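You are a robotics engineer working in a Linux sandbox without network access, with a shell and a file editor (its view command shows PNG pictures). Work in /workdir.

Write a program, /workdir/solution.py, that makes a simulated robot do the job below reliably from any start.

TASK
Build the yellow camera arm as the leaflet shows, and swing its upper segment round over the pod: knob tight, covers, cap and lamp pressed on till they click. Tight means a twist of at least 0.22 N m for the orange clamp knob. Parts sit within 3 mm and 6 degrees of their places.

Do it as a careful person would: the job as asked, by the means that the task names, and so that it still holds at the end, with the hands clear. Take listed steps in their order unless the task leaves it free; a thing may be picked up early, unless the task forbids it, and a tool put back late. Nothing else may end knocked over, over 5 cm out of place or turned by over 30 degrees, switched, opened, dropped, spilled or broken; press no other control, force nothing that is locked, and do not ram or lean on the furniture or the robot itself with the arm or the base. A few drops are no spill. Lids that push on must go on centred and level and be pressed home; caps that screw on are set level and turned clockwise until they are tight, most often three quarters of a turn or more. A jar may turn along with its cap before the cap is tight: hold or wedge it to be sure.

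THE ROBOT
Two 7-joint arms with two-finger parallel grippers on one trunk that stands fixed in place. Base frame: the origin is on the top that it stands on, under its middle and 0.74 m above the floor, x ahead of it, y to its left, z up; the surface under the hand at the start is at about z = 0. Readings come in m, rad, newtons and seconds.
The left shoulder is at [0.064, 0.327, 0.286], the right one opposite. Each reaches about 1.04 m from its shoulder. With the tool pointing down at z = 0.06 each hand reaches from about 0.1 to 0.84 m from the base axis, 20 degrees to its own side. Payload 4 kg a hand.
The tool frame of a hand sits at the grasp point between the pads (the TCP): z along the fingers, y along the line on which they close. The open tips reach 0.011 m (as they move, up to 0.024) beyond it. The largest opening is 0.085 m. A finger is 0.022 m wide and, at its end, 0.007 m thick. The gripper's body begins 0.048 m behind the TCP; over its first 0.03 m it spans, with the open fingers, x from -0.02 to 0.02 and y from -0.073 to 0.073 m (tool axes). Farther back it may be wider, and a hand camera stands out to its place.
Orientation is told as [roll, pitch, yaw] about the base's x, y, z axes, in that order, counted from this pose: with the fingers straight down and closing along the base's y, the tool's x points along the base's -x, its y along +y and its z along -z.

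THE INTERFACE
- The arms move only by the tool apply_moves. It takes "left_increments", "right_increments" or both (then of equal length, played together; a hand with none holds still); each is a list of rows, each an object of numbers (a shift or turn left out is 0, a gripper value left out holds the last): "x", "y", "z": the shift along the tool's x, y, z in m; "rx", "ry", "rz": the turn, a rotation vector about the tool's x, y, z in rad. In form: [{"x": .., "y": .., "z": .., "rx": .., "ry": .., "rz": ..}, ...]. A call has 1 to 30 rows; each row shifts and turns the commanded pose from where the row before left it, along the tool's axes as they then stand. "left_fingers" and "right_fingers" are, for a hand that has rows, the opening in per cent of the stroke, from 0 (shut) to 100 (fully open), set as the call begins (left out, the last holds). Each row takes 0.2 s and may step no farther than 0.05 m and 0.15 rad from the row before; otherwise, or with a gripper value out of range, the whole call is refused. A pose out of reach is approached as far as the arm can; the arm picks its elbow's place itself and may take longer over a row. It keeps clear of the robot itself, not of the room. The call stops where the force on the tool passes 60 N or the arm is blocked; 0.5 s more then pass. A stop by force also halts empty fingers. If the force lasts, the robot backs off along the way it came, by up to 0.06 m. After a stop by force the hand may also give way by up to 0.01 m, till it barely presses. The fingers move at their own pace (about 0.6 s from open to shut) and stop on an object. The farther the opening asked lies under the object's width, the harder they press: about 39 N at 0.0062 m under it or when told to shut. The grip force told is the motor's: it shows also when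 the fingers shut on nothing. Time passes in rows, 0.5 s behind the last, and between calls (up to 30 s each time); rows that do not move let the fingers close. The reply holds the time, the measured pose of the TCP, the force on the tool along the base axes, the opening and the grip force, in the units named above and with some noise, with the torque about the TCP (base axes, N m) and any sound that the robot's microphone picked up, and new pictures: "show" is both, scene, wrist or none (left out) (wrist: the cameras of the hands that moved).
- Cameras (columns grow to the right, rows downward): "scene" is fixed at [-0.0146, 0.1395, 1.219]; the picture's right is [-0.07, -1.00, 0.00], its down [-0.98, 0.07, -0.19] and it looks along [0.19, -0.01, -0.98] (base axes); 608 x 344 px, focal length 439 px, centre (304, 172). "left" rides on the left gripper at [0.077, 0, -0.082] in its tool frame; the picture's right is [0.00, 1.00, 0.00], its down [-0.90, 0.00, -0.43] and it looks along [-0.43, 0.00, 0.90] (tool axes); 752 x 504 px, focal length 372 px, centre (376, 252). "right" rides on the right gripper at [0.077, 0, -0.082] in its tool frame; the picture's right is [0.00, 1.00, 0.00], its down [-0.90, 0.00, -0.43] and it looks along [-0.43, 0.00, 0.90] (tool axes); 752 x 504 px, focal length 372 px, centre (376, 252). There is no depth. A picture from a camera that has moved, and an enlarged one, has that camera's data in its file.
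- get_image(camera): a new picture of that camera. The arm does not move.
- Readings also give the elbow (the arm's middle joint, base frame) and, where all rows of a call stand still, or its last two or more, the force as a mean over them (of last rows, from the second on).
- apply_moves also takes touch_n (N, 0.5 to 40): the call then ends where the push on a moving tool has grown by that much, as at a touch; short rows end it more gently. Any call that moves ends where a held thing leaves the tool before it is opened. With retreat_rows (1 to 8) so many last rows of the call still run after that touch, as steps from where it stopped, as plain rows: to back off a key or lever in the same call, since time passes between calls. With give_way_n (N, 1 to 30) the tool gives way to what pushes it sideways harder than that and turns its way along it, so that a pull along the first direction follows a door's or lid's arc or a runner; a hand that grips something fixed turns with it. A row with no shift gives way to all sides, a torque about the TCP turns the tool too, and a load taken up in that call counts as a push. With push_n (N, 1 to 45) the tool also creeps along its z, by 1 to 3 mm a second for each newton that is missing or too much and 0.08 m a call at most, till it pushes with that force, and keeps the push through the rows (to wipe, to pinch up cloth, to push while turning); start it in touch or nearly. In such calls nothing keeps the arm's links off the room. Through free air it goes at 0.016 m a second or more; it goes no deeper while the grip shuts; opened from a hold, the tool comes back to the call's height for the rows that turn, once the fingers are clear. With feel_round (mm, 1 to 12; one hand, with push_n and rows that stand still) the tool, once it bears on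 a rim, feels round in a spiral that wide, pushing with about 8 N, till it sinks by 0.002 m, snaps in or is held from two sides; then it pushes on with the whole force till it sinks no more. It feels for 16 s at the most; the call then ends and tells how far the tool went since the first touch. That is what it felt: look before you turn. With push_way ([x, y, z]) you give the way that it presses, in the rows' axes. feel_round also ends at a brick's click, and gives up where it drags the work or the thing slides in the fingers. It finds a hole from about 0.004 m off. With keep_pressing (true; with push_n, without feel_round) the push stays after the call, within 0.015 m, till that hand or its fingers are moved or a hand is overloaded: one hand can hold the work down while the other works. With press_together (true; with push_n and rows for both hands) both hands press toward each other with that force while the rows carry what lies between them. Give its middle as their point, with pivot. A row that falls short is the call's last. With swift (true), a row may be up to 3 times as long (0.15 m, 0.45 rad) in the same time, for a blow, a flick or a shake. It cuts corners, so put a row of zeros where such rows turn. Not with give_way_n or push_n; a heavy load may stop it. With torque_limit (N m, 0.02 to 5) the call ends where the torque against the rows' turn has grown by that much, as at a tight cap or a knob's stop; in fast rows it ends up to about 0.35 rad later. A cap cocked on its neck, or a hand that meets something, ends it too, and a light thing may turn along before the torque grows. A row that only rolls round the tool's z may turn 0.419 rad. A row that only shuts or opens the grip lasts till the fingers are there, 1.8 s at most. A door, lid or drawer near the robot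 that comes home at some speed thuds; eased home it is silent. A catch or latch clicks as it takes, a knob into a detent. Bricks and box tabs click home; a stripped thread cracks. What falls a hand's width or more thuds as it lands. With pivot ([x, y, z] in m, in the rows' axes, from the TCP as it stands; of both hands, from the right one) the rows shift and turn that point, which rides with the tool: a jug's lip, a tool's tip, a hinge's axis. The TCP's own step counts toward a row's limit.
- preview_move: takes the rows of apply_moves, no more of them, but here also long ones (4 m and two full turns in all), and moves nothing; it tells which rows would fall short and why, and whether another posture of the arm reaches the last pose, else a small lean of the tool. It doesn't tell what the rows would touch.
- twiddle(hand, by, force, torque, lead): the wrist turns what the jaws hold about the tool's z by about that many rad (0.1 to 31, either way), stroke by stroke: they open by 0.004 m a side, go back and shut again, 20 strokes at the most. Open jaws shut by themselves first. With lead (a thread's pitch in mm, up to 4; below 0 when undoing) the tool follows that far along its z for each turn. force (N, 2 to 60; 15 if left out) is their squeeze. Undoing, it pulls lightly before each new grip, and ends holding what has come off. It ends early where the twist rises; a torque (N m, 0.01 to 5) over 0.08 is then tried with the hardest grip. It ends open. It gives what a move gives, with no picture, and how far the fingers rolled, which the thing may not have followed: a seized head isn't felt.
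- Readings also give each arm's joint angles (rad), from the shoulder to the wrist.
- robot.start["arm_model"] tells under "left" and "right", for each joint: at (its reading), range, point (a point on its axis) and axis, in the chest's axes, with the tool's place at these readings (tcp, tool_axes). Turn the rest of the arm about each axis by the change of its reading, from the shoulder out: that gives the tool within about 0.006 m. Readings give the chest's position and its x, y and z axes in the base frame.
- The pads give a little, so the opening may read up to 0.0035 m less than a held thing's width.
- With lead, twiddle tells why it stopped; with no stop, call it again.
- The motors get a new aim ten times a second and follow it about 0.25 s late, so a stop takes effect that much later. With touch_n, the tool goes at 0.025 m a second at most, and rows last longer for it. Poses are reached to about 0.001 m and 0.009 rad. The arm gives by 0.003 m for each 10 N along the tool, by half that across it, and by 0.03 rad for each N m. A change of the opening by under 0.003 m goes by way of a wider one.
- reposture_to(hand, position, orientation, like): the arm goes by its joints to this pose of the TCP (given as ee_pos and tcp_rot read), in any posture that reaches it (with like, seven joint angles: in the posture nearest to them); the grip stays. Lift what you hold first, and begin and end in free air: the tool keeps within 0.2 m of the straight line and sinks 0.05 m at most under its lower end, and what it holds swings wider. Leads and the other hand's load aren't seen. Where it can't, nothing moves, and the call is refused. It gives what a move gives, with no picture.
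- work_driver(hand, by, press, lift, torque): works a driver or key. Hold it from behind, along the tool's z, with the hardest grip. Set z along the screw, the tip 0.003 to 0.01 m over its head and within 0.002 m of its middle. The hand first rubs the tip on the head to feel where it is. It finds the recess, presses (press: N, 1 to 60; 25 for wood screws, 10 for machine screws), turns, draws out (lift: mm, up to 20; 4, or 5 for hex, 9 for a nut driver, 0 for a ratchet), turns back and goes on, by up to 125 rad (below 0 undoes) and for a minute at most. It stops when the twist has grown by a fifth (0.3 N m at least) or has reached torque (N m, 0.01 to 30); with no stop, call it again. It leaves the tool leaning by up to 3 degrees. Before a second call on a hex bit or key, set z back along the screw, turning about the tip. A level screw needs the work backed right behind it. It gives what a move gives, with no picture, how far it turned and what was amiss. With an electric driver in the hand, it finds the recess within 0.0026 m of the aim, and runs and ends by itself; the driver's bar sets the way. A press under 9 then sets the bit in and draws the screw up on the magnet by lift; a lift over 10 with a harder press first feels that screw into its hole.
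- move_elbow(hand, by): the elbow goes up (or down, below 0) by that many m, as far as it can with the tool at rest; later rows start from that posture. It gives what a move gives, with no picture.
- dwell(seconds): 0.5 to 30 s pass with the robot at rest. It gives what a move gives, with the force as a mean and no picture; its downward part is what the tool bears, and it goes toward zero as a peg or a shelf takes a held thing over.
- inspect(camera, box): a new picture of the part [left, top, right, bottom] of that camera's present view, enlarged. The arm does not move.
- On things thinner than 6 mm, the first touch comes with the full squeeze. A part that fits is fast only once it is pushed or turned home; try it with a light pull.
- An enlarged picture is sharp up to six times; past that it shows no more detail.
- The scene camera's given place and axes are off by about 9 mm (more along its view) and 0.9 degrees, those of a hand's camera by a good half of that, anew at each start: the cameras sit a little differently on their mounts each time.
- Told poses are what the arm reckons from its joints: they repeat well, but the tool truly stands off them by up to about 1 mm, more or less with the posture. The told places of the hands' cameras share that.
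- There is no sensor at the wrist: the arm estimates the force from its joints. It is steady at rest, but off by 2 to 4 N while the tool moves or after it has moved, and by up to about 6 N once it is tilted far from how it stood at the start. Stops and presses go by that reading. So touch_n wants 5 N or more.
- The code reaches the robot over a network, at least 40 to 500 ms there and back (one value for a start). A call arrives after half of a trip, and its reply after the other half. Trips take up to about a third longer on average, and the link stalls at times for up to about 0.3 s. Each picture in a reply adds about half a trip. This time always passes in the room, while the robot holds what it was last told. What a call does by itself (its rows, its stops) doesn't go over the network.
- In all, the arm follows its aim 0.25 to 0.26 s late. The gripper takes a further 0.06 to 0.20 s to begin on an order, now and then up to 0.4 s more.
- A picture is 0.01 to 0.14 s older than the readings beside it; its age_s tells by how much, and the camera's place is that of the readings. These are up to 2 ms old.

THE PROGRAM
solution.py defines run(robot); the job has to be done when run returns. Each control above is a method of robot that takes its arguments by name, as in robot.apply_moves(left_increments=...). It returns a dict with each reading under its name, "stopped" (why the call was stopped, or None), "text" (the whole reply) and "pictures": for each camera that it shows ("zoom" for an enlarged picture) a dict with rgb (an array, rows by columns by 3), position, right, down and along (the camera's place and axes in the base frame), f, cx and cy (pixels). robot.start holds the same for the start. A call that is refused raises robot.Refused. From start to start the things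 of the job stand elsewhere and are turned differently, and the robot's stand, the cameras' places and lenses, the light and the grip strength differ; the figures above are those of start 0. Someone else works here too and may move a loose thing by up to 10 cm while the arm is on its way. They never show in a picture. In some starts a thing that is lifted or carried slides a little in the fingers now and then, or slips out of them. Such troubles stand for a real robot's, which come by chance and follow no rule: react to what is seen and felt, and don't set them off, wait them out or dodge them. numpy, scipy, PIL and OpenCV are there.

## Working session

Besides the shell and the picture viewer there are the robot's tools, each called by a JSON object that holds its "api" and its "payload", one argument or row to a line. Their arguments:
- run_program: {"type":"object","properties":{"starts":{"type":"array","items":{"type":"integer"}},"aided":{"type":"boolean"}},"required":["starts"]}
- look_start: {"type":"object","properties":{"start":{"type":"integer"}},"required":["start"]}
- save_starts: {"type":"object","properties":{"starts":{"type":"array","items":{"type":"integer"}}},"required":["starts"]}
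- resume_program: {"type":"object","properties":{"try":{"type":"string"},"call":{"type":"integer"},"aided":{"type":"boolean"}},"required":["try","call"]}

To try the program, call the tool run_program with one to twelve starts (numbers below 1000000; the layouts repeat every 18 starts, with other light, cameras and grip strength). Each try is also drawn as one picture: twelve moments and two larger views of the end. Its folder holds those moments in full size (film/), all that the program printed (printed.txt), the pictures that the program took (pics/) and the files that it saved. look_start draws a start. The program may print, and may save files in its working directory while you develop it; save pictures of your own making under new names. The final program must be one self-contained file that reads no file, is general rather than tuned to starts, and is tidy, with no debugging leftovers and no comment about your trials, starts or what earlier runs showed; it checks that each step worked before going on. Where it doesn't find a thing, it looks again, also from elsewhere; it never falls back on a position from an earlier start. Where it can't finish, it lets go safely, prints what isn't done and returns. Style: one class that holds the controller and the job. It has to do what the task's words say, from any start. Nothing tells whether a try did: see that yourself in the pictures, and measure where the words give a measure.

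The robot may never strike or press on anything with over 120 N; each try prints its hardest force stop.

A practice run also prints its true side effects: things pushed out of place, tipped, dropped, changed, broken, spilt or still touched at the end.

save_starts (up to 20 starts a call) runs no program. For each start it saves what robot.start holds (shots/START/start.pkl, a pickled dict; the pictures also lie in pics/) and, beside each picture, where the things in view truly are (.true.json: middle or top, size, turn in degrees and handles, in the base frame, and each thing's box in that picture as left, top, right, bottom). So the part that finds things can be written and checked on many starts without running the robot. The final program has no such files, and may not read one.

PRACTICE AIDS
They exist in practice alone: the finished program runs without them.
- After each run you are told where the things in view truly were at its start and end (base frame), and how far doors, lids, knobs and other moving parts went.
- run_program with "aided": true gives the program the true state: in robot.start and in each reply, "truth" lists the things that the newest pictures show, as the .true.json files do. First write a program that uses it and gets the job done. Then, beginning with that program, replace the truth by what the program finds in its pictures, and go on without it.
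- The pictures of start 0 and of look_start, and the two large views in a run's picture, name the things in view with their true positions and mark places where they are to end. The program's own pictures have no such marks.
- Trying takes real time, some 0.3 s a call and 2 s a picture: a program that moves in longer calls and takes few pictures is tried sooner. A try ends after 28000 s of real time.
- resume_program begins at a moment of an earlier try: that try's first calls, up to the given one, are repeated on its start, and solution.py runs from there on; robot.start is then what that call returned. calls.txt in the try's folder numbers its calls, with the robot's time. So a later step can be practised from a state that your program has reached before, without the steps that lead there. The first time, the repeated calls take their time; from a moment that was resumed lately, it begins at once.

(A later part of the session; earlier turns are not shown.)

```bash
cd /workdir/dev; cat src/60_handling.py
```

```text
    # ---- Choosing grasps

    @staticmethod
    def bounds(name, pose):
        """The corners of the box round a part."""
        low = np.min([s.at + (*-s.core - s.radius, s.low) for s in SHAPES[name]], 0)
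        high = np.max([s.at + (*s.core + s.radius, s.high) for s in SHAPES[name]], 0)
        return carry(pose, np.stack(np.meshgrid(*zip(low, high)), -1).reshape(-1, 3))

    @staticmethod
    def lowest(name, pose):
        """The height of a part's lowest point."""
        up = pose[2, :3]
        return pose[2, 3] + min(up @ s.at - abs(up[:2]) @ s.core + (s.profile @ (-norm(up[:2]), up[2])).min()
                                for s in SHAPES[name] if not s.hollow)

    def on_side(self, name):
        """Whether this is the yellow arm, lying so that the fingers have to close across both its segments."""
        return name == 'arm' and abs(self.poses[name][2, 1]) > 0.7

    def grasps(self, name, tilt, direct):
        """Tool poses that take a part from where it is, with the pads square to it."""
        pose, spec = self.poses[name], PARTS[name]
        drop = 0.0035 + 0.0075 * (np.cos(tilt) + abs(np.sin(tilt)))
        places = [spec.along] if direct else spec.along + np.unique(np.linspace(-0.7, 0.7, 5) * SHAPES[name][0].core[0])
        upright = pose[2, 2] > 0.7
        middles = (pose @ shift(places, 0, spec.tips if upright else spec.pinch))[:, None, :3, 3]
        rise = drop if upright else np.maximum(self.lowest(name, pose) + 0.0015 + drop - middles[..., 2], 0.008 * (name == 'arm'))
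        count = 2 if self.lies(pose) else max(len(spec.turns), 2 - direct)
        lines = (pose @ turn('x', self.on_side(name) * np.pi / 2) @ turn('z', np.arange(count) * 2 * np.pi / count))[:, :3, 1]
        frames = turn('z', heading(lines) - np.pi / 2) @ turn('x', np.arcsin(lines[:, 2]))
        slopes = np.arctan((frames[:, :, 2] @ pose[:, 0]) / (frames[:, :, 0] @ pose[:, 0])) if name == 'arm' else 0
        tools = frames @ turn('y', -slopes) @ shift(z=rise) @ DOWN @ turn('y', tilt)
        return (shift(*np.moveaxis(middles, -1, 0)) @ tools @ shift(z=0.011 - fingertip(spec.width))).reshape(-1, 4, 4)

    def skewed(self, tools, yaw, roll, opening, floor):
        """Tool poses turned about the upright and rolled sideways at the TCP, and kept above a floor."""
        level = shift(*tools[:, :3, 3].T) @ turn('z', heading(tools[:, :, 1]))
        tools = level @ turn('z', yaw) @ turn('y', roll) @ inv(level) @ tools
        balls = self.hand_balls(opening)
        return shift(z=np.maximum(floor + 0.0005 - (carry(tools, balls[:, :3])[..., 2] - balls[:, 3]).min(1), 0)) @ tools

    @staticmethod
    def leans_in_reach(name, hold):
        """The leans at which a part can be set down from this hold, before hand or camera meet the bench."""
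        leans = np.array(LEANS.get(name, (0,)) + TIPPING.get(name, ()) + TUMBLES.get(name, ())) * DEG
        leans = np.concatenate([leans, -leans])
        tilts = np.arctan2(hold[0, 2], -hold[2, 2]) + leans
        return leans[(tilts < 62 * DEG) & (tilts > -53 * DEG)]

    def rate(self, arm, ways, width, skip):
        """Postures along ways (rows of poses that begin in the tightest place), and what each way costs."""
        q, slack = self.inverse(arm, ways.reshape(-1, 4, 4))
        q, slack = q.reshape(*ways.shape[:2], 7), slack.reshape(ways.shape[:2]).min(1)
        costs = np.full(len(ways), np.inf)
        usable = (slack > 0.06) & (abs(np.diff(q, axis=1)).max((1, 2)) < 1.2)
        if usable.any():
            clear = self.clearance(arm, q[usable].reshape(-1, 7), width, skip=skip, ahead=True)
            clear = clear.reshape(-1, ways.shape[1])
            tight = np.clip(1 - clear[:, 1:].min(1) / 0.009, 0, None)
            costs[usable] = np.where(clear.min(1) > -0.0003, 6 * tight ** 2 + 8 * np.maximum(0.22 - slack[usable], 0), np.inf)
        return q, costs + 0.05 * norm(q[:, -1] - arm.q, axis=1) + 4 * np.maximum(q[:, 0, 0] - 1.6, 0) + 0.3 * arm.parked

    @staticmethod
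    def cheapest(options):
        return min((option for option in options if option.cost < np.inf), key=lambda option: option.cost, default=None)

    @staticmethod
    def pick_ways(tools):
        """For each grasp the poses back along the fingers to where the hand looks, and the one that lifts."""
        back = tools[:, None] @ shift(z=[0, -0.008, -0.03, -0.075])
        return np.concatenate([back, shift(z=0.06) @ tools[:, None]], 1)

    def best_place(self, arm, name, hold):
        """The cheapest way down to a part's place; it ends above and aside, where the camera sees past the part."""
        spec, options = PARTS[name], []
        tools = shift(z=spec.drop) @ self.poses[spec.base] @ spec.place @ spec.turns @ inv(hold)
        away = self.poses['rig'][:3, 0] if name == 'arm' else tools[:, :3, 0] * (1, 1, 0)
        for aside, high in ((-0.08, 0.035), (0.08, 0.035), (0, 0.035)) if name == 'arm' else ((-0.02, 0.035), (-0.02, 0.075)):
            ways = shift(z=np.array([0, 0, 0.5, 1, 1]) * (spec.entry - spec.drop) + (0, 0.008, 0.004, 0.01, high)) @ tools[:, None]
            ways[:, -1, :3, 3] += aside * away
            q, costs = self.rate(arm, ways, spec.width + 0.008, {name})
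            shut = self.clearance(arm, q[:, 0], spec.width, None, {name}, ahead=True)
            room = self.clearance(arm, q[:, -1], spec.width, self.load_balls(name, hold), {name}, ahead=True)
            usable = (shut > -0.0015) & (room > 0.004) & (abs(hold[1, 2]) < 0.2) & (name != 'knob' or hold[2, 2] < -0.98)
            costs += 3 * (1 + tools[:, 2, 2]) + np.where(usable, len(options), np.inf)
            options.append(Record(cost=costs.min(), way=ways[costs.argmin()], q=q[costs.argmin()]))
            if options[-1].cost < 1 + len(options):
                break
        return min(options, key=lambda option: option.cost)

    def plan(self, name, direct, skew=(0, 0)):
        """The cheapest way for a hand to take a part: `direct` to its place, or to set it down in a better way.

        The more tries have failed, the more the choice is left to chance, so that they are not just repeated.
        """
        pose, width, options = self.poses[name], PARTS[name].width + 0.01 * self.on_side(name), []
        opening = min(width / np.cos(skew[0]) + 0.022 * abs(np.tan(skew[0])) + 0.014, FULLY_OPEN)
        for tilt in TILTS[:3 if name == 'arm' else 8 - direct]:
            tools = self.grasps(name, tilt, direct)
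            holds = inv(tools) @ pose
            ways = self.pick_ways(self.skewed(tools, *skew, opening, self.lowest(name, pose)))
            offsets = carry(inv(holds), np.zeros(3))[:, 0, 0] - PARTS[name].along
            drags = 1.2 * offsets * (name == 'arm') * (abs(offsets) > 0.02)
            ways[:, -1, :2, 3] += np.outer(drags, pose[:2, 0])
            leans = 0 if direct or name not in TUMBLES else np.array([min(abs(self.leans_in_reach(name, hold)), default=np.inf) for hold in holds])
            for arm in self.arms:
                q, costs = self.rate(arm, ways, opening, {name})
                costs += 2 * np.arccos(np.clip(-tools[:, 2, 2], -1, 1)) + 10 * leans + 30 * abs(offsets)
                costs += self.random.uniform(0, max(0, len(self.failures) - 1), len(costs))
                for i in np.argsort(costs)[:1 if len(ways) > 2 else 2]:
                    if costs[i] < min([np.inf] + [option.cost for option in options]):
                        cost = costs[i] + (self.best_place(arm, name, holds[i]).cost if direct else 0)
                        options.append(Record(arm=arm, way=ways[i], q=q[i], cost=cost, hold=holds[i], opening=opening,
                                              direct=direct, drag=drags[i]))
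        return self.cheapest(options)

    def free_spot(self, arm):
        """A way to set the held part down on the mat, if possible such that it can be taken to its place next.

        An overturned yellow arm is let go on its edge, from where it tips a quarter turn towards upright.
        """
        name, count = arm.held, 6000
        if name == 'arm':
            roll = np.arctan2(-arm.hold[2, 1], -arm.hold[2, 2])
            rests = turn('x', [roll - np.clip(roll, -53 * DEG, 53 * DEG)])
        else:
            rests = turn('y', [*self.leans_in_reach(name, arm.hold)] or [0]) @ turn('z', np.pi / 2 - heading(arm.hold[1]))
        rests = [shift(z=-self.lowest(name, rest)) @ rest for rest in rests]
        spots = self.poses['rig'] @ shift(*self.random.uniform(*MAT, (count, 2)).T)
        poses = spots @ turn('z', self.random.uniform(-np.pi, np.pi, count)) @ self.random.choice(rests, count)
        balls = self.load_balls(name, np.eye(4))
        centres = carry(poses, balls[:, :3])
        room = (self.thing_distance(arm, centres, (), True) - balls[:, 3]).min(1)
        spots = carry(inv(self.poses['rig']), centres)[..., :2]
        room = np.minimum(room, 0.04) * np.all((spots > MAT[0] + balls[:, 3:]) & (spots < MAT[1] - balls[:, 3:]), (1, 2))
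        poses = poses[np.argsort(-room, kind='stable')[:min(900, np.sum(room > 0.015))]]
        opening = max(PARTS[name].width, arm.width) + 0.014
        ways = self.pick_ways(self.skewed(poses @ inv(arm.hold), 0, 0, opening, 0))
        q, costs = self.rate(arm, ways, opening, ())
        costs += 200 * ((ways[:, 0] @ arm.hold)[:, 2, 3] - poses[:, 2, 3])
        costs += 3 * (1 + ways[:, 0, 2, 2]) + 10 * np.arccos(np.clip(poses[:, 2, 2], -1, 1)) * (name in TUMBLES)
        options = []
        for i in np.argsort(costs + self.random.uniform(0, 2, len(costs)))[:min(200, np.sum(costs < np.inf))]:
            self.poses[name] = poses[i]
            onward = self.plan(name, True) or self.plan(name, False)
            detour = 0 if onward and onward.direct else 20 + 8 * bool(onward and onward.arm is arm)
            options.append(Record(way=ways[i], q=q[i], cost=costs[i] + (onward.cost + detour if onward else 60)))
            if len(options) > 15 and min(option.cost for option in options) < 20:
                break
        self.poses.pop(name, None)
        return self.cheapest(options)

    # ---- Handling parts

    @staticmethod
    def abreast(arm, pose):
        """A pose raised or lowered to the tool's present height."""
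        return shift(z=arm.pose[2, 3] - pose[2, 3]) @ pose

    def set_fingers(self, arm, opening):
        return self.play(arm, [np.zeros(6)], opening=opening)

    def confirm(self, view, name, spread):
        """Corrects the pose of a loose part from a close view, and returns the correction."""
        found = self.refit(view, name, self.poses[name], spread)
        if found.support < 0.33:
            raise self.failure(name, 'is not where it was seen')
        sunk = max(0, -self.lowest(name, found.pose))
        sight = view.pose[:3, 3] - self.bounds(name, found.pose).mean(0)
        move = shift(*sight * sunk / sight[2]) @ found.move
        self.poses[name] = move @ self.poses[name]
        return move

    def examine(self, name):
        """Finds a loose part, looks closely if it lies on its side or may have fallen, and returns the doubt about its pose."""
        if name in self.loose:
            self.search(name)
        if name not in self.poses:
            raise RuntimeError(f'the {name} is not in sight')
        if self.askew(name):
            self.look_over(self.best_sightings()[name].middle, 0.42 if name == 'arm' else 0.24)
        if self.askew(name):
            return ARM_ASKEW if name == 'arm' else PART_ASKEW
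        corners = self.bounds(name, self.poses[name])
        tumbled = name in TUMBLES and name in self.last_seen and not self.at_place(name)
        view = None
        if tumbled or self.lies(self.poses[name]) or self.at_place(name):
            view = self.view_at(corners.mean(0), 0.24, corners + 0.3 * (corners - corners.mean(0)))
        if view and self.at_place(name):
            self.confirm(view, name, (0.002, 0.002, 0.003, 0, 0, 0.03 * (len(PARTS[name].turns) < 3)))
        if view and tumbled:
            self.poses[name] = self.likeliest_rest(view, name, self.poses[name])
        if not self.lies(self.poses[name]):
            return 0.003, 0.003, 0, 0, 0, 0.03 * (len(PARTS[name].turns) < 3)
        if not view:
            return 0.003, 0.003, 0.003, 0, 0.06, 0.05
        self.confirm(view, name, (0.003, 0.003, 0.003, 0, 0.06, 0.05))
        return 0.001, 0.001, 0.003, 0, 0.06, 0.02

    def fetch(self, name, spread):
        """Takes a loose part; returns the arm, which notes how often it may try the part's place.

        Where the yellow arm can't be gripped in its middle, it is not lifted but drawn along the bench.
        """
        spec = PARTS[name]
        plan = self.plan(name, True) or next(filter(None, (self.plan(name, False, skew) for skew in SKEWS)), None)
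        if plan is None:
            raise self.failure(name, 'is out of reach')
        arm = plan.arm
        self.set_fingers(arm, plan.opening)
        self.travel(arm, plan.q[3])
        tool = self.confirm(self.look(arm, self.bounds(name, self.poses[name])), name, spread) @ plan.way[0]
        self.glide(arm, tool @ shift(z=-0.02))
        self.glide(arm, tool, pace=0.006, touch_n=8)
        if norm(arm.pose[:3, 3] - tool[:3, 3]) < 0.004:
            self.set_fingers(arm, spec.shut_to)
        if arm.grip < 1 or not spec.width - 0.004 < arm.width < plan.opening - 0.01:
            self.set_fingers(arm, plan.opening)
            self.glide(arm, plan.way[3], pace=0.02)
            raise self.failure(name, 'was missed')
        arm.held, arm.hold = name, inv(arm.pose) @ tool @ plan.hold
        arm.hold[1, 3] -= carry(arm.hold, np.array([spec.along, 0, spec.pinch]))[0, 1]
        arm.tries, self.heard = 2 * plan.direct, ''
        self.forget(name)
        if plan.drag:
            self.glide(arm, shift(z=0.002) @ self.abreast(arm, plan.way[-1]), pace=0.005, touch_n=15)
            self.let_go(arm, shift(z=0.06) @ arm.pose)
            self.lose(name)
            return None
        self.glide(arm, shift(z=0.06) @ arm.pose, pace=0.02)
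        return arm

    def check_hold(self, arm, view):
        """Measures how the held part sits in the fingers; returns how far that is from what was thought."""
        pose, pads = arm.pose @ arm.hold, arm.pose @ shift(z=0.012)
        found = self.follow_up(view, arm.held, pose, (0.0015, 0.0007, 0.001, 0.004, 0.03, 0.004), (0.005, 0.0007, 0.005, 0, 0.15, 0), pads)
        if found.support > 0.35:
            arm.hold = inv(arm.pose) @ found.pose
        return norm(self.bounds(arm.held, arm.pose @ arm.hold) - self.bounds(arm.held, pose), axis=1).max()

    def let_go(self, arm, *way):
        """Opens the fingers and draws the hand back through these poses; the part is taken to stay as it is."""
        name, arm.held = arm.held, None
        self.poses[name] = arm.pose @ arm.hold
        self.set_fingers(arm, max(PARTS[name].width, arm.width) + 0.01)
        self.glide(arm, *way, pace=0.015)

    def set_down(self, arm):
        """Puts the held part on a free spot of the mat."""
        name = arm.held
        self.check_hold(arm, self.look(arm, self.bounds(name, arm.pose @ arm.hold)))
        spot = self.free_spot(arm)
        if spot is None:
            raise RuntimeError(f'there is no spot to set the {name} down')
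        self.travel(arm, spot.q[-1])
        self.glide(arm, shift(z=0.015) @ spot.way[0], pace=0.02)
        self.glide(arm, shift(z=-0.002) @ spot.way[0], pace=0.003, touch_n=6)
        self.let_go(arm, spot.way[3 if name == 'arm' else 4])
        self.lose(name)

    def push(self, arm, force, **options):
        return self.play(arm, [np.zeros(6)] * 8, push_n=force, push_way=(-arm.pose[2, :3]).tolist(), **options)

    def seat(self, arm, tool):
        """Lowers the held part till the tool has this pose, by feel if need be; returns the height that is left.

        Each new touch starts from where the last one left the hand, so the part slides down a chamfer. The
        yellow arm is held far from its bore and would bind on the post, unless its elbow end is kept up.
        """
        name, spec = arm.held, PARTS[arm.held]
        entry, aim = spec.entry - spec.drop, tool
        for first in (True, False, False, False):
            bore = aim @ arm.hold @ shift(BORE)
            aim = bore @ turn('y', 1.1 * DEG * (name == 'arm')) @ inv(bore) @ aim
            if first:
                self.glide(arm, self.abreast(arm, aim), shift(z=entry + 0.006) @ aim, pace=0.015)
            self.glide(arm, self.abreast(arm, aim), shift(z=0 if spec.drop else -0.003) @ aim, pace=0.003, touch_n=10)
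            gap = (arm.pose @ inv(tool) @ bore)[2, 3] - bore[2, 3] if name == 'arm' else arm.pose[2, 3] - tool[2, 3]
            if gap < spec.proud + 0.002:
                return gap
            aim = shift(z=-gap) @ arm.pose
        if name != 'arm':
            self.push(arm, 15, feel_round=3)
            gap = arm.pose[2, 3] - tool[2, 3]
        return gap

    def click_home(self, arm):
        """Pushes harder and harder till the click is heard; a held part that doesn't give is felt into its place."""
        for force in (13, 17, 22, 28):
            if 'snap' not in self.heard:
                self.push(arm, force, **({'feel_round': 3} if arm.held and force > 20 else {}))
        return 'snap' in self.heard

    def press(self, name, goal):
        """Presses a part that stands proud of its place home with the fingertips; returns the hand."""
        spec, top = PARTS[name], PRESS_SPOTS[name]
        tilts, yaws = (grid.ravel() for grid in np.meshgrid(TILTS[:3], np.arange(0, 360, 30) * DEG))
        tools = goal @ shift(top[0], 0, top[1] + 0.011 * abs(np.sin(tilts))) @ turn('z', yaws) @ DOWN @ turn('y', tilts) @ shift(z=-fingertip(top[2]))
        ways = shift(z=np.array([0.003, 0.012, spec.entry + 0.01, spec.entry + 0.04])) @ tools[:, None]
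        options = []
        for arm in self.arms:
            q, costs = self.rate(arm, ways, top[2], {name, 'lower', 'upper'})
            costs += 5 * abs(tilts)
            options.append(Record(arm=arm, cost=costs.min(), way=ways[costs.argmin()], q=q[costs.argmin()]))
        plan = self.cheapest(options)
        if plan is None:
            raise RuntimeError(f'no hand can press on the {name}')
        arm = plan.arm
        self.travel(arm, plan.q[-1])
        self.set_fingers(arm, top[2])
        self.glide(arm, shift(z=self.poses[name][2, 3] - goal[2, 3]) @ plan.way[1], pace=0.01)
        self.glide(arm, shift(z=-0.006) @ plan.way[0], pace=0.003, touch_n=10)
        clicked = name not in CLICKING or self.click_home(arm)
        for force in (20, 35):
            if name not in CLICKING and arm.pose[2, 3] > plan.way[0][2, 3] - 0.001:
                self.push(arm, force)
        self.glide(arm, plan.way[-1], pace=0.015)
        self.set_fingers(arm, spec.width + 0.01)
        if not clicked:
            raise self.failure(name, 'did not click')
        return arm

    def put(self, arm):
        """Takes the held part over its place, measures both there, and puts it in."""
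        name, spec = arm.held, PARTS[arm.held]
        for _ in range(3):
            place = self.best_place(arm, name, arm.hold)
            if place.cost == np.inf:
                raise RuntimeError(f'the {name} sits badly in the fingers')
            self.travel(arm, place.q[-1])
            goal = shift(z=-spec.drop) @ place.way[0] @ arm.hold
            mouth = shift(*carry(goal, np.array([BORE * (name == 'arm'), 0, spec.entry]))[0])
            view = self.look(arm, np.vstack([self.bounds(name, arm.pose @ arm.hold), self.bounds(name, goal), mouth[:3, 3]]))
            if self.check_hold(arm, view) < 0.006:
                break
        before = self.poses[spec.base]
        base = self.follow_up(view, spec.base, before, (0.002, 0.002, 0.0007, 0, 0, 0.003), (0.005, 0.005, 0, 0, 0, 0.015), mouth, 0.09)
        if base.support > 0.4:
            self.poses[spec.base], goal = base.pose, base.pose @ inv(before) @ goal
        gap = self.seat(arm, shift(z=spec.drop) @ goal @ inv(arm.hold))
        above = shift(z=place.way[-1, 2, 3] - arm.pose[2, 3]) @ arm.pose
        if gap > (0.04 if name == 'arm' else spec.proud + 0.003):
            self.glide(arm, above, pace=0.01)
            raise RuntimeError(f'the {name} did not go in')
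        home = self.click_home(arm) if name in CLICKING else gap < spec.proud + 0.003
        if name == 'knob':
            self.poses[name], arm.held = arm.pose @ arm.hold, None
            self.tighten(arm, goal, spec.proud)
        else:
            self.let_go(arm, above, place.way[-1])
        self.check_place(arm if home else self.press(name, goal), name, goal)

    def check_place(self, arm, name, goal):
        """Makes sure that a part sits in its place; looks from elsewhere if the hand that put it there can't tell.

        Where no hand has felt it go in, the picture has to be more convincing.
        """
        corners = self.bounds(name, goal)
        self.poses[name] = goal
        for distance in (0, 0.17, 0.24)[arm is None:]:
            view = self.view_at(corners.mean(0), distance, corners) if distance else self.look(arm, corners)
            found = view and self.refit(view, name, goal, (0.001, 0.001, 0.003, 0, 0, 0.01 * (len(PARTS[name].turns) < 3)))
            if found and found.support > (0.42 if arm else 0.55) and abs(found.step[2]) < 0.004:
                self.poses[name] = shift(z=-found.step[2]) @ found.pose
                return
        raise self.failure(name, 'does not show in its place')

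    def tighten(self, arm, goal, height):
        """Screws the knob down from this height in strokes, where the hand has room to turn, till it bears the twist.

        Where it binds long before the end of its thread, it is gripped level anew and tried again.
        """
        name = 'knob'
        tool = shift(*goal[:3, 3]) @ shift(z=PARTS[name].tips + fingertip(PARTS[name].width)) @ turn('z', heading(arm.pose[:, 0])) @ DOWN
        self.set_fingers(arm, 0.056)
        rolls = np.arange(-60, 61) / 10
        q, slack = self.inverse(arm, tool @ turn('z', rolls))
        barred = np.nonzero((slack < 0.1) | (self.clearance(arm, q, arm.width, skip={name}) < 0.003))[0]
        first, last = rolls[max([0, *barred[barred < 60] + 1])], rolls[min([120, *barred[barred > 60] - 1])]
        stroke = np.clip(last - first - 0.6, 0.5, 2.4)
        first, roll, turned, stops = (first + last - stroke) / 2, 0.0, 0.0, 0
        for _ in range(int(90 / stroke)):
            lifted = shift(z=max(0.001, height - turned * PITCH / (2 * np.pi))) @ tool
            self.glide(arm, *lifted @ turn('z', np.linspace(roll, first, 3)[1:]))
            reply = self.call('twiddle', hand=arm.side, by=float(stroke), force=20, torque=0.32, lead=PITCH / MM)
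            roll, turned = first + stroke, turned + reply.get('fingers rolled', 0)
            stops = stops + 1 if reply['stopped'] else 0
            if stops >= (1 if turned > 25 else 4):
                break
        self.set_fingers(arm, 0.056)
        self.glide(arm, shift(z=0.06) @ arm.pose, pace=0.015)
        if 'torque' not in str(reply['stopped']):
            raise self.failure(name, 'did not get tight')
```

```bash
cd /workdir/dev; cat src/70_job.py src/tail.py tail.py 2>/dev/null; cat sim.py; cat sims.sh; grep -v "^[0-9]* [0-9]* ok;" /tmp/s0.txt /tmp/s1.txt | cut -c1-220; grep -o "[0-9]* [0-9]* FAIL.*" /tmp/s0.txt /tmp/s1.txt | cut -c1-200
```

```text
    # ---- The job

    def leave_in_place(self, name):
        """Presses or screws home a part that has dropped into its place; returns False if it has to come out again."""
        if not self.at_place(name):
            return False
        *aside, height = (self.poses[name] - self.place_of(name))[:3, 3]
        goal, arm = shift(*aside) @ self.place_of(name), None
        if name == 'knob' and (plan := self.plan(name, True)):
            arm = plan.arm
            self.set_fingers(arm, 0.056)
            self.travel(arm, plan.q[3])
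            self.glide(arm, plan.way[0], pace=0.01)
            self.tighten(arm, goal, height)
        elif name in PRESS_SPOTS and len(self.failures) % 2 == 0:
            arm = self.press(name, goal)
        elif name in (*PRESS_SPOTS, 'knob') or height > 0.003:
            return False
        self.forget(name)
        self.check_place(arm, name, goal)
        return True

    def mount(self, name):
        """One try at getting a part into its place, or else into a better pose; returns whether it is in."""
        arm = next((arm for arm in self.arms if arm.held), None)
        if arm is None:
            spread = self.examine(name)
            if self.leave_in_place(name):
                return True
            arm = self.fetch(name, spread)
            if arm is None:
                return False
        if not arm.tries:
            self.set_down(arm)
            return False
        arm.tries -= 1
        self.put(arm)
        return True

    def swing_way(self):
        """Poses of the upper segment from where it is to its detent, and back about the post till the head is over the pod."""
        upper, post = self.poses['upper'], shift(*self.poses['rig'][:3, 3])
        angle = (heading(upper[:, 0]) - heading(post[:, 3] - upper[:, 3]) + 1) % (2 * np.pi) - 1
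        swung = upper @ turn('z', SWING - angle)
        head, pod = (inv(post) @ pose for pose in (swung @ PARTS['sleeve'].place, self.poses['pod']))
        back = (heading(pod[:, 3]) - heading(head[:, 3]) + np.pi) % (2 * np.pi) - np.pi
        arc = upper @ turn('z', np.linspace(0, SWING - angle, 25))
        return np.array([*arc, post @ turn('z', back) @ inv(post) @ swung]), angle, back

    def swing_plan(self):
        """The cheapest hold on the free end of the upper segment, for its whole way or else for half of it."""
        way, options = self.swing_way()[0], []
        grips = np.array([shift(x, 0, 0.0405 + 0.011 * (np.cos(tilt) + abs(np.sin(tilt)))) @ turn('z', yaw) @ DOWN @ turn('y', tilt)
                          @ shift(z=-0.011) for x in (0.1, 0.07) for yaw in (0, np.pi) for tilt in TILTS[:5]])
        for arm, last in ((arm, last) for arm in self.arms for last in (26, 13)):
            ways = way[:last:4] @ grips[:, None]
            ways = np.concatenate([ways[:, :1], shift(z=0.06) @ ways[:, :1], ways[:, 1:], shift(z=0.06) @ ways[:, -1:]], 1)
            q, costs = self.rate(arm, ways, 0.056, {'upper'})
            costs += 6 * (1 + grips[:, 2, 2]) - 20 * grips[:, 0, 3] - 0.3 * last
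            options.append(Record(arm=arm, last=last, cost=costs.min(), q=q[costs.argmin()], grip=grips[costs.argmin()]))
        return self.cheapest(options)

    def swing(self):
        """Returns whether a look shows the upper segment over the pod, and swings it there if not.

        Once the knob clamps the yellow arm, it is moved only if it is clearly off.
        """
        plan, upper = self.swing_plan(), self.poses['upper']
        if plan is None:
            raise RuntimeError('no hand can get at the upper segment')
        arm = plan.arm
        self.set_fingers(arm, 0.056)
        self.travel(arm, plan.q[1])
        found = self.refit(self.look(arm, self.bounds('upper', upper)), 'upper', upper, (0.003, 0.003, 0, 0, 0, 0.03))
        self.poses['upper'] = found.pose
        way, angle, back = self.swing_way()
        self.poses['lower'] = found.pose @ turn('z', -angle)
        for name, spec in PARTS.items():
            if spec.base != 'rig' and name not in self.loose:
                self.poses[name] = self.place_of(name)
        if found.support < 0.4:
            raise RuntimeError('the upper segment is not where it was thought to be')
        if angle > SWING - 1.5 * DEG and abs(back) < (0.4 if 'knob' in self.to_do else 0.9) * DEG:
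            return True
        self.glide(arm, way[0] @ plan.grip, pace=0.015)
        self.set_fingers(arm, 0.036)
        self.glide(arm, *way[1:plan.last][::1 if angle < SWING - 10 * DEG else 8] @ plan.grip)
        self.poses['upper'] = way[plan.last - 1]
        self.set_fingers(arm, 0.056)
        self.glide(arm, shift(z=0.06) @ arm.pose, pace=0.02)
        return False

    def persist(self, tries, step, *arguments):
        """Runs a step till it tells that it is done, anew after each trouble; returns whether it got done."""
        for _ in range(tries):
            try:
                if step(*arguments):
                    return True
            except self.troubles as trouble:
                print(f'Trouble: {trouble}.')
                self.troubled = True
        return False

    def build(self):
        """Takes the leaflet's steps in their order, for as long as each works.

        A fall of the yellow arm may knock the pod out of its seat, and trouble with a part on the clamped arm may
        turn it away from the pod; so these are seen to again.
        """
        while self.to_do:
            name, self.failures, self.heard, self.troubled = self.to_do[0], [], '', False
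            if not (self.persist(8, self.swing) if name == 'swing' else self.persist(14, self.mount, name)):
                return
            if self.to_do.pop(0) == 'arm':
                self.poses['lower'] = self.poses['upper'] = self.poses.pop('arm')
                self.to_do[:0] = ['pod'] if 'arm' in self.fallen else []
            if self.troubled and 'knob' not in self.to_do:
                self.persist(3, self.swing)

    def stand_back(self):
        """Sets down what a hand still holds, and takes both hands away from the work."""
        for arm in self.arms:
            if arm.held:
                self.set_down(arm)
        for arm in self.arms:
            if 'rig' in self.poses and not arm.parked:
                self.park(arm)
        return True

    def run(self):
        if self.persist(3, self.survey):
            self.build()
        self.persist(3, self.stand_back)
        print(f'Not done: {", ".join(dict.fromkeys(self.to_do))}.' if self.to_do else 'The camera arm is built.')
def run(robot):
    CameraArmBuilder(robot).run()
"""kinematic stand-in: tests planning over whole jobs with moved and dropped parts"""
from sd import *
import traceback, builtins, warnings; warnings.simplefilter('ignore')
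TUM=int(os.environ.get('TUM',0))
class Rob:
    class Refused(Exception): pass
    def __init__(s,i):
        s.start=Fake(i).start; s.b=None; s.r=dict(s.start); s.turned=0; s.worst=[]; s.t=0
    def reply(s,**k):
        return {**s.r,'stopped':None,**k}
    def setq(s,arm,q):
        T=s.b.forward(arm,q)[0]
        s.r[arm.side+'_joint angles']=q.tolist(); s.r[arm.side+'_ee_pos']=T[:3,3].tolist()
        s.r[arm.side+'_tcp_rot']=Rotation.from_matrix(T[:3,:3]*(-1,1,-1)).as_euler('xyz').tolist()
    def apply_moves(s,**k):
        side='left' if 'left_increments' in k else 'right'; arm=s.b.arms[side=='right']; q=arm.q; T=s.b.forward(arm,q)[0]; qs=[]
        for r in k[side+'_increments']:
            st=np.array([r[c] for c in('x','y','z','rx','ry','rz')])
            if norm(st[:3])>0.05 or norm(st[3:])>0.15: raise s.Refused('row')
            T=T@motion(st); q=s.b.approach(arm,q,T,3); qs.append(q); s.t+=0.2
        s.t+=0.7
        sl=s.b.slack(arm,np.array(qs)).min()
        if sl<-0.1: s.worst.append(('slack',round(sl,2),s.b.to_do[0]))
        s.setq(arm,q)
        if side+'_fingers' in k:
            w=k[side+'_fingers']*0.00085; n=s.b.to_do[0]; g=0
            if n in PARTS and w<PARTS[n].width-0.002 and s.b.grabbing: w,g=PARTS[n].width,20
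            s.r[side+'_width']=w; s.r[side+'_gripper_force']=g
        return s.reply(heard='snap')
    def reposture_to(s,hand,position,orientation,like):
        s.setq(s.b.arms[hand=='right'],np.array(like)); s.t+=5; return s.reply()
    def dwell(s,**k): return s.reply()
    def twiddle(s,hand,by,**k):
        arm=s.b.arms[hand=='right']; s.apply_moves(**{hand+'_increments':[dict(x=0,y=0,z=0,rx=0,ry=0,rz=by/20)]*20}); s.turned+=by
        return s.reply(**{'fingers rolled':by,'stopped':'rose torque' if s.turned>38 else None})
class Sim(CameraArmBuilder):
    grabbing=False
    def log(s,*a): pass
    def look(s,arm,points=None): return Record(pose=arm.pose@arm.lens)
    def refit(s,view,name,pose,spread,frame=None,within=1):
        return Record(move=np.eye(4),step=np.zeros(6),support=1,pose=pose,count=100)
    def notice(s,view):
        for n in s.loose:
            if n in s.true and n not in s.poses:
                s.poses[n]=s.true[n]; s.sightings.append(Record(name=n,pose=s.true[n],middle=s.bounds(n,s.true[n]).mean(0),score=0.9,askew=False))
    def scatter(s,name,around,radius):
        for _ in range(200):
            rest=s.template(name,s.rng.choice(LEANS.get(name,(0,))+TUMBLES.get(name,())*TUM)).rest
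            if name=='arm' and TUM:
                rest=turn('x',s.rng.choice([90,-90,180])*DEG); rest=shift(*-s.bounds(name,rest).mean(0)[:2],-s.lowest(name,rest))@rest
            p=shift(*(around[:2]+s.rng.uniform(-radius,radius,2)))@turn('z',s.rng.uniform(0,6.3))@rest
            balls=s.load_balls(name,p); up=s.over('rig',balls[:,:3])
            if up.all(): p=shift(z=0.008)@p; balls=s.load_balls(name,p)
            P=dict(s.poses); P.pop(name,None); s.poses,P=P,s.poses
            ok=(s.thing_distance(s.arms[0],balls[:,:3]+(0,0,0.03*up.all()),(),False)-balls[:,3]).min()>0.012 and (s.room_distance(balls[:,:3]*(1,1,0)+(0,0,0.05))).min()>0.04 and carry(inv(s.poses['rig']),balls[:,:3])[:,0].min()>-0.42
            s.poses=P
            if ok: return p
        return s.true[name]
    def examine(s,name):
        if name in s.poses and name not in s.last_seen and s.rng.random()<s.pm:
            s.true[name]=s.scatter(name,s.poses['rig'][:3,3] if name=='arm' and TUM else s.poses[name][:3,3],0.25 if name=='arm' and TUM else 0.07); s.lose(name)
        return super().examine(name)
    def likeliest_rest(s,view,name,pose): return pose
    def fetch(s,name,spread):
        s.grabbing=True
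        try: return super().fetch(name,spread)
        finally: s.grabbing=False
    def let_go(s,arm,*then):
        P=arm.pose@arm.hold
        if arm.held in TIPPING and 0.1<P[2,2]<0.6: P=shift(*P[:2,3])@turn('z',heading(P[:,1])-np.pi/2)
        if arm.held=='arm':
            a=np.arctan2(P[2,1],P[2,2]); P=P@turn('x',np.round(a/(np.pi/2))*np.pi/2-a)
        if P[2,3]<0.07 and not s.over('rig',P[:3,3])[0]: P=shift(z=-s.lowest(arm.held,P))@P
        s.true[arm.held]=P; super().let_go(arm,*then)
    def travel(s,arm,goal):
        st=pickle.dumps({k:v for k,v in vars(s).items() if k not in('robot','troubles')})
        try: return super().travel(arm,goal)
        except RuntimeError:
            s.nf+=1; pickle.dump((st,arm.side,goal,()),open('/tmp/fail_%s_%d.pkl'%(s.tag,s.nf),'wb')); raise
STOP=os.environ.get('STOP')
def job(i,seed,pm):
    r=Rob(i); b=Sim(r); r.b=b; b.poses,b.clutter=pickle.load(open('/tmp/state%d.pkl'%i,'rb')); b.true=dict(b.poses); b.rng=np.random.default_rng(seed); b.pm=pm; b.random=np.random.default_rng(seed); b.tag='%d_%d'%(i,seed); b.nf=0
    b.sightings=[Record(name=n,pose=p,middle=b.bounds(n,p).mean(0),score=0.9,askew=False) for n,p in b.poses.items() if n!='rig']
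    b.troubles=(RuntimeError,r.Refused); msgs=[]; core.print=lambda m:msgs.append(b.to_do[0]+': '+m[9:]); t=time.time()
    if STOP: b.to_do=b.to_do[:b.to_do.index(STOP)+1]
    try: b.build(); res='FAILED'+' '*15+b.to_do[0] if b.to_do else 'ok'; b.stand_back()
    except Exception as e:
        res='FAILED '+repr(e)
        if not isinstance(e,RuntimeError): traceback.print_exc(limit=-2)
    from collections import Counter
    if res!='ok': pickle.dump((pickle.dumps({k:v for k,v in vars(b).items() if k not in('robot','troubles')}),'left',None,()),open('/tmp/end_%s.pkl'%b.tag,'wb'))
    print(i,seed,res[:6]+res[21:50],*(('%.0fs'%r.t,dict(Counter(msgs)),[(float(w[1]),w[2]) for w in sorted(r.worst)[:1]]) if msgs or r.worst or res!='ok' else ()),end='\n' if msgs or r.worst or res!='ok' else '; ',flush=True)
if __name__=='__main__':
    for seed in map(int,sys.argv[1:]):
        for i in (1,2,3,5,6,9,10,11,13,14,15,16): job(i,seed,0.7*(seed>0))
#!/bin/bash
cd /workdir/dev; python3 build.py core; rm -f /tmp/fail_* /tmp/end_*
(timeout ${TO:-270} python3 sim.py $1 > /tmp/s0.txt 2>&1 & timeout ${TO:-270} python3 sim.py $2 > /tmp/s1.txt 2>&1; wait); cat /tmp/s0.txt /tmp/s1.txt | sed -e 's/[0-9]* [0-9]* ok; //g' | cut -c1-250; echo; grep -oh ' ok' /tmp/s0.txt /tmp/s1.txt | wc -l
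/tmp/s1.txt:1 9 ok 656s {'long: no free way for the left arm.': 2} []
/tmp/s1.txt:9 11 FAILEDpin 220s {'pin: the pin is out of reach.': 14} []
```

```bash
cd /workdir/dev; cat /tmp/s0.txt /tmp/s1.txt | sed -e 's/[0-9]* [0-9]* ok; //g' | cut -c1-250; grep -oh ' ok' /tmp/s0.txt /tmp/s1.txt | wc -l; ls /tmp/end_* /tmp/fail_*; cat sd.py; sed -n 45,80p src/30_motion.py
```

```text
5 3 ok 1214s {'knob: no free way for the right arm.': 1} []
1 9 ok 656s {'long: no free way for the left arm.': 2} []
9 11 FAILEDpin 220s {'pin: the pin is out of reach.': 14} []
185
/tmp/end_9_11.pkl
/tmp/fail_1_9_1.pkl
/tmp/fail_1_9_2.pkl
/tmp/fail_5_3_1.pkl
"""survey data"""
from vv import *
NAMES={'bronze thrust ring':'ring','yellow jointed arm':'arm','red locating pin':'pin','test pod':'pod','thick washer':'washer','nylon sleeve':'sleeve','round camera':'camera','orange clamp knob':'knob','long cable cover':'long','short cable cover':'short','grey elbow cap':'cap','green signal lamp':'lamp','parts holder':'holder'}
STARTS=(1,2,3,5,6,9,10,11,13,14,15,16)
def loadv(f):
    d=pickle.load(open(f,'rb')); v=Record(**d); v.file=f
    v.image=cv2.GaussianBlur(np.sqrt(v.rgb.astype('f4')/255),(0,0),0.7); return v
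def data(s):
    D='/workdir/runs/013_start%d/'%s
    vs=[loadv(f) for f in sorted(glob.glob(D+'v*.pkl'))]
    T={}
    for t in pickle.load(open(D+'truth.pkl','rb')).values():
        if t['name'] in NAMES:
            n=NAMES[t['name']]
            T[n]=shift(*t['centre'])@turn('z',t['yaw']*DEG)@turn('x',t['tilt']*DEG)@shift(z=-t['size'][2]/2)
            if n=='arm': T[n]=T[n]@turn('z',np.pi)@shift(-0.107)
    return vs,T,vs[-1].poses['rig']
                raise RuntimeError(f'the {name} slipped out of the fingers')
        return reply

    def play(self, arm, steps, opening=None, **options):
        """Plays rows of six numbers; ends early where the robot stops a call."""
        rows = [dict(zip(('x', 'y', 'z', 'rx', 'ry', 'rz'), map(float, step))) for step in steps]
        if opening is not None:
            options[arm.side + '_fingers'] = float(np.clip(100 * opening / FULLY_OPEN, 0, 100))
        for first in range(0, len(rows), 30):
            reply = self.call('apply_moves', **{arm.side + '_increments': rows[first:first + 30]}, **options)
            if reply['stopped']:
                break
        return reply

    def glide(self, arm, *targets, pace=0.04, **options):
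        """Moves the tool along straight lines through these poses, by at most `pace` a row."""
        poses = [arm.pose]
        for target in targets:
            step = step_of(inv(poses[-1]) @ target)
            count = int(max(norm(step[:3]) / pace, norm(step[3:]) / 0.14)) + 1
            poses += list(poses[-1] @ motion(np.arange(1, count + 1)[:, None] / count * step))
        poses = np.array(poses)
        return self.play(arm, step_of(inv(poses[:-1]) @ poses[1:]), **options)

    # ---- Kinematics

    def describe_arm(self, side):
        """Turns the robot's arm model back to zero joint angles, where the arm stands straight up."""
        model = self.robot.start['arm_model'][side]
        points, axes = np.array(model['point'] + [model['tcp']]), np.array(model['axis'])
        tool = np.eye(4)
        tool[:3, :3] = np.transpose(model['tool_axes'])
        for i in reversed(range(7)):
            back = Rotation.from_rotvec(-model['at'][i] * axes[i] / norm(axes[i])).as_matrix()
            points[i:] = (points[i:] - points[i]) @ back.T + points[i]
            axes[i:] = axes[i:] @ back.T
```

```bash
cd /workdir/dev; cat src/40_edges.py
```

```text
    # ---- Pictures

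    @staticmethod
    def view_of(arm, picture):
        image = cv2.GaussianBlur(np.sqrt(picture['rgb'].astype('f4') / 255), (0, 0), 0.7)
        return Record(pose=arm.pose @ arm.lens, f=picture['f'], centre=np.array([picture['cx'], picture['cy']]) - 0.5,
                      rgb=picture['rgb'], image=image, fresh=np.ones(image.shape[:2], 'f4'), tool=arm.pose,
                      gripper=GRIPPER_BOXES + (0, arm.width / 2, fingertip(arm.width)))

    def look(self, arm, points=None):
        """A picture from the resting hand: whole, or enlarged to the part that holds these points."""
        self.call('dwell', seconds=0.5)
        if points is None:
            return self.view_of(arm, self.robot.get_image(camera=arm.side)['pictures'][arm.side])
        whole = Record(pose=arm.pose @ arm.lens, f=arm.first_view.f, centre=arm.first_view.centre)
        size = np.array(arm.first_view.rgb.shape[1::-1])
        pixels = np.clip(self.pixels(whole, points), 0, size)
        half = size * min(0.5, np.max((np.ptp(pixels, axis=0) / 2 + 25) / size))
        middle = np.clip((pixels.min(0) + pixels.max(0)) / 2, half, size - half)
        box = np.round([*(middle - half), *(middle + half)]).astype(int).tolist()
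        return self.view_of(arm, self.robot.inspect(camera=arm.side, box=box)['pictures']['zoom'])

    @staticmethod
    def painted(view, name):
        """Which pixels have the colour of a thing."""
        tints = cv2.cvtColor(view.image * WHITE_BALANCE, cv2.COLOR_RGB2HSV)
        tints[..., 0] -= 360 * (tints[..., 0] > 300)
        return cv2.inRange(tints, *COLOURS[name].ranges).astype('f4') / 255

    @staticmethod
    def pixels(view, points):
        local = (points - view.pose[:3, 3]) @ view.pose[:3, :3]
        return view.centre + view.f * local[..., :2] / np.maximum(local[..., 2:], 0.01)

    @staticmethod
    def on_level(view, pixels, height):
        """Where the rays through these pixels meet a level plane."""
        rays = (pixels - view.centre) / view.f @ view.pose[:3, :2].T + view.pose[:3, 2]
        return view.pose[:3, 3] + rays * (height - view.pose[2, 3]) / np.minimum(rays[..., 2:], -0.01)

    def in_sight(self, view, points, border=3):
        """Whether points are in the picture and not behind the gripper."""
        pixels = self.pixels(view, points)
        framed = np.all((pixels > border) & (pixels < np.array(view.rgb.shape[1::-1]) - border), -1)
        eye = carry(inv(view.tool), view.pose[:3, 3])[0] * (1, 0, 1)
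        rays = carry(inv(view.tool), points) - eye
        rays[..., 1] = abs(rays[..., 1]) + 1e-9
        for corners in view.gripper:
            one, other = (corners[0] - eye) / rays, (corners[1] - eye) / rays
            enters, leaves = np.minimum(one, other).max(-1), np.maximum(one, other).min(-1)
            framed &= (enters > leaves) | (enters > 0.99) | (leaves < 0)
        return framed

    # ---- Fitting shapes to the edges in pictures

    @staticmethod
    def inside(shape, points):
        filled = np.zeros(points.shape[:-1], bool)
        for s in shape:
            near = np.nonzero((points[..., 2] > s.low) & (points[..., 2] < s.high))
            local = points[near] - s.at
            nearest = np.clip(local[:, :2] + abs(local[:, 1:2]) * (s.taper, 0), -s.core, s.core)
            radial = np.maximum(norm(local[:, :2] - nearest, axis=1) - s.taper * nearest[:, 0], 0)
            hit = s.section[((local[:, 2] - s.low) / GRAIN + 0.5).astype(int),
                            np.minimum(radial / GRAIN + (0 if s.hollow else 1.5), s.section.shape[1] - 1).astype(int)]
            filled[near] = filled[near] & ~hit if s.hollow else filled[near] | hit
        return filled

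    @staticmethod
    def contours(s, eye, spacing):
        """Points and directions along the sharp edges and the outline of one solid, seen from `eye`."""
        def shares(length):
            count = int(round(length / spacing))
            return (np.arange(count) + 0.5) / max(count, 1)

        sides = np.diff(s.profile, axis=0, append=s.profile[:1])
        normals = sides[:, ::-1] * (1, -1) / norm(sides, axis=1, keepdims=True)
        corners = np.array([(1, 1), (-1, 1), (-1, -1), (1, -1)]) * s.core
        bounds = np.arange(5) * np.pi / 2 + np.array([0, 1, 0, -1, 0]) * np.arcsin(s.taper)
        eye = eye - s.at
        found = []
        for (radius, height), side, normal, before in zip(s.profile, sides, normals, np.roll(normals, 1, 0)):
            if radius == 0:
                continue
            angles, centres = [], []
            for corner, following, first, last in zip(corners, np.roll(corners, -1, 0), bounds, bounds[1:]):
                arc, straight = shares(radius * np.pi / 2), shares(norm(following - corner))
                angles += [first + arc * (last - first), last + 0 * straight]
                centres += [corner + 0 * arc[:, None], corner + straight[:, None] * (following - corner)]
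                away, here = eye[:2] - corner, radius + s.taper * corner[0]
                if abs(normal[0]) < 0.2:
                    continue
                cosine = (here - normal[1] * (eye[2] - height) / normal[0]) / (norm(away) + 1e-9)
                for angle in heading(away) + np.array([1, -1]) * np.arccos(cosine) if abs(cosine) < 1 else ():
                    if first <= angle % (2 * np.pi) < last:
                        out, along = np.array([np.cos(angle), np.sin(angle)]), shares(norm(side))[:, None]
                        way = np.array([*side[0] * out, side[1]])
                        found.append(np.hstack([(*(corner + here * out), height) + along * way,
                                                0 * along + way / norm(way)]))
            angles, centres = np.concatenate(angles), np.concatenate(centres)
            out = np.stack([np.cos(angles), np.sin(angles)], 1)
            rim = centres + (radius + s.taper * centres[:, :1]) * out
            sight = np.stack([np.sum((eye[:2] - rim) * out, 1), eye[2] - height + 0 * angles], 1)
            edge = ((sight @ normal) * (sight @ before) < 0) | (normal @ before < 0.8)
            found.append(np.column_stack([rim, height + 0 * angles, -out[:, 1], out[:, 0], 0 * angles])[edge])
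        return np.vstack(found) + (*s.at, 0, 0, 0)

    def edges_from(self, eye, bodies, spacing, hiders=(), wanted=None):
        """Points and directions, in the base frame, along those edges of the bodies that show from `eye`."""
        edges = []
        for shape, pose in bodies:
            local = np.vstack([self.contours(s, carry(inv(pose), eye)[0], spacing) for s in shape])
            edges.append(np.hstack([carry(pose, local[:, :3]), local[:, 3:] @ pose[:3, :3].T]))
        edges = np.vstack(edges)
        edges = edges[wanted(edges[:, :3])] if wanted else edges
        edges = edges[::len(edges) // 1200 + 1]
        toward = (eye - edges[:, :3]) / norm(eye - edges[:, :3], axis=1, keepdims=True)
        rays = edges[:, None, :3] + RAY_STEPS[:, None] * toward[:, None]
        hidden = abs(np.sum(toward * edges[:, 3:], 1)) > 0.97
        for shape, pose in [*bodies, *hiders]:
            hidden |= self.inside(shape, carry(inv(pose), rays)).any(1)
        return edges[~hidden]

    def visible_edges(self, view, bodies, hiders, near):
        """The edges that a view shows within a distance of a point, which `near` pairs."""
        eye = view.pose[:3, 3]
        spacing = np.clip(5 * norm(eye - near[0]) / view.f, 0.001, 0.004)
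        return self.edges_from(eye, bodies, spacing, hiders,
                               lambda points: (norm(points - near[0], axis=1) < near[1]) & self.in_sight(view, points))

    @staticmethod
    def edge_field(image, blur):
        """A complex number for each pixel: up to 1 on a clear edge, with twice the angle of its normal."""
        across, down = (cv2.Sobel(image, cv2.CV_32F, *order, scale=1 / 8) for order in ((1, 0), (0, 1)))
        parts = np.sum(across ** 2 - down ** 2, 2), 2 * np.sum(across * down, 2)
        energy = np.sum(across ** 2 + down ** 2, 2) + 0.03 ** 2
        even, odd = (cv2.GaussianBlur(part / energy, (0, 0), blur) for part in parts)
        return even + np.complex64(1j) * odd

    def picture_edges(self, view, edges, frame):
        """Pixels and normals of edges, and how the pixels move with the six motions of a frame."""
        points = edges[:, :3]
        pixels = self.pixels(view, points)
        along = self.pixels(view, points + 1e-4 * edges[:, 3:]) - pixels
        normals = along[:, ::-1] * (1, -1) / norm(along, axis=1, keepdims=True)
        moved = self.pixels(view, carry(frame @ motion(1e-5 * np.eye(6)) @ inv(frame), points))
        return pixels, normals, np.moveaxis(moved - pixels, 0, -1) / 1e-5

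    @staticmethod
    def nearest_edges(view, pixels, normals, reach):
        """For each pixel the way along its normal to the likeliest edge, and that edge's strength up to 1."""
        offsets = np.arange(-int(4 * reach) - 3, int(4 * reach) + 4) / 2
        spots = pixels[:, None] + offsets[:, None] * normals[:, None]
        colours = sum(cv2.remap(view.image, (spots + side * normals[:, None, ::-1] * (1, -1)).astype('f4'), None,
                                cv2.INTER_LINEAR, borderMode=cv2.BORDER_REPLICATE) for side in (-1.3, 0, 1.3)) / 3
        slope = norm(colours[:, 2:] - colours[:, :-2], axis=2)
        left, peak, right, offsets = slope[:, :-2], slope[:, 1:-1], slope[:, 2:], offsets[2:-2]
        strength = peak ** 2 / (peak ** 2 + 0.025 ** 2) * ((peak >= left) & (peak > right))
        strength *= cv2.remap(view.fresh, spots[:, 2:-2].astype('f4'), None, cv2.INTER_NEAREST, borderValue=1)
        best = np.arange(len(pixels)), (strength * np.exp(-0.5 * (offsets / reach) ** 2)).argmax(1)
        between = (right - left)[best] / np.maximum((2 * peak - left - right)[best], 1e-9) / 4
        return offsets[best[1]] + np.clip(between, -0.25, 0.25), strength[best]

    def search_edges(self, view, edges, frame, spread):
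        """The motion of a frame, within twice its spread, that lays the most edge points on edges."""
        pixels, normals, moves = self.picture_edges(view, edges[::len(edges) // 250 + 1], frame)
        rates = np.sqrt(np.mean(np.sum(moves ** 2, 1), 0))
        ranges, best, expected = 2 * spread * rates, np.zeros(6), np.exp(-2j * heading(normals)).astype('c8')
        while True:
            stride = 1.5
            while np.prod(2 * (ranges // stride) + 1) > 4000:
                stride *= 1.1
            grid = [np.linspace(-r, r, 2 * int(r // stride) + 1) * (r >= stride) for r in ranges]
            steps = best + np.stack(np.meshgrid(*grid), -1).reshape(-1, 6) / rates
            spots = [pixels[:, i].astype('f4') + steps.astype('f4') @ moves[:, i].T.astype('f4') for i in (0, 1)]
            size = view.rgb.shape[1::-1]
            low = [int(np.clip(s.min() - 3, 0, n - 8)) for s, n in zip(spots, size)]
            high = [int(np.clip(s.max() + 4, a + 8, n)) for s, n, a in zip(spots, size, low)]
            field = self.edge_field(view.image[low[1]:high[1], low[0]:high[0]], stride / 2.5)
            u, v = (np.clip(s - a + 0.5, 0, b - a - 1).astype(int) for s, a, b in zip(spots, low, high))
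            scores = np.maximum((field[v, u] * expected).real, 0).mean(1)
            best = steps[np.argmax(scores * (1 - 0.012 * np.sum((steps / np.maximum(spread, 1e-9)) ** 2, 1)))]
            if stride < 2 or np.all(ranges <= 2.2 * stride):
                return best
            ranges = np.minimum(ranges, 2.2 * stride)

    def fit(self, sights, frame, spread, hiders=(), within=1.0, search=True):
        """Moves bodies together till their edges lie on those in the pictures.

        `sights` pairs views with their bodies, and `spread` is the doubt about each of the six motions of
        `frame`. Only edges `within` that distance of the frame count. The result has the move in the base
        frame, the share of edge points that found an edge, their number, and the doubt that is left.
        """
        spread, step = np.array(spread, float), np.zeros(6)
        result = Record(move=np.eye(4), step=step, support=0.0, count=0, doubt=spread)
        for stage in ['search'] * search + ['settle']:
            start = frame @ motion(step) @ inv(frame)
            near = (start @ frame)[:3, 3], within
            seen = [(view, self.visible_edges(view, [(shape, start @ pose) for shape, pose in bodies], hiders, near))
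                    for view, bodies in sights]
            seen = [(view, edges) for view, edges in seen if len(edges) > 8]
            if not seen:
                return result
            if stage == 'search':
                step = self.search_edges(*seen[0], frame, spread)
        for reach in np.geomspace(2, 0.7, 7):
            move = frame @ motion(step) @ inv(frame) @ inv(start)
            rows, gaps, strengths = [], [], []
            for view, edges in seen:
                moved = np.hstack([carry(move, edges[:, :3]), edges[:, 3:] @ move[:3, :3].T])
                pixels, normals, moves = self.picture_edges(view, moved, frame)
                gap, strength = self.nearest_edges(view, pixels, normals, reach)
                rows.append(np.einsum('ni,nij->nj', normals, moves) * spread)
                gaps.append(gap)
                strengths.append(strength)
            rows, gaps, strengths = np.vstack(rows), np.concatenate(gaps), np.concatenate(strengths)
            weights = 0.3 * strengths * np.exp(-0.5 * (gaps / reach) ** 2)
            doubt = inv(rows.T * weights @ rows + np.eye(6))
            step = step + spread * (doubt @ (rows.T @ (weights * gaps) - step / np.maximum(spread, 1e-9)))
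        return Record(move=frame @ motion(step) @ inv(frame), step=step, count=len(gaps),
                      support=np.mean(strengths * (abs(gaps) < 1.2)), doubt=spread * np.sqrt(np.diag(doubt)))

    def calibrate(self, arm, view):
        """Finds where a hand's camera truly sits from the look of its open fingers, and corrects the view."""
        own = Record(**{**vars(view), 'pose': LENS, 'tool': np.eye(4), 'gripper': ()})
        fingers = turn('z', [0, np.pi]) @ shift(0, arm.width / 2, fingertip(arm.width)) @ turn('x', -np.pi / 2)
        frame, move = shift(z=0.005) @ turn('y', -41 * DEG), np.eye(4)
        for spread in ((7, 7, 8, 0, 0, 0), (0.7, 0.7, 2, 0, 6, 8), (0.5, 0.5, 1, 6, 6, 6)):
            found = self.fit([(own, [(FINGER, move @ pose) for pose in fingers])], move @ frame, np.array(spread) * MM)
            move = found.move @ move
        if found.support > arm.lens_support:
            arm.lens, arm.lens_support = inv(move) @ LENS, found.support
        view.pose = view.tool @ arm.lens
```

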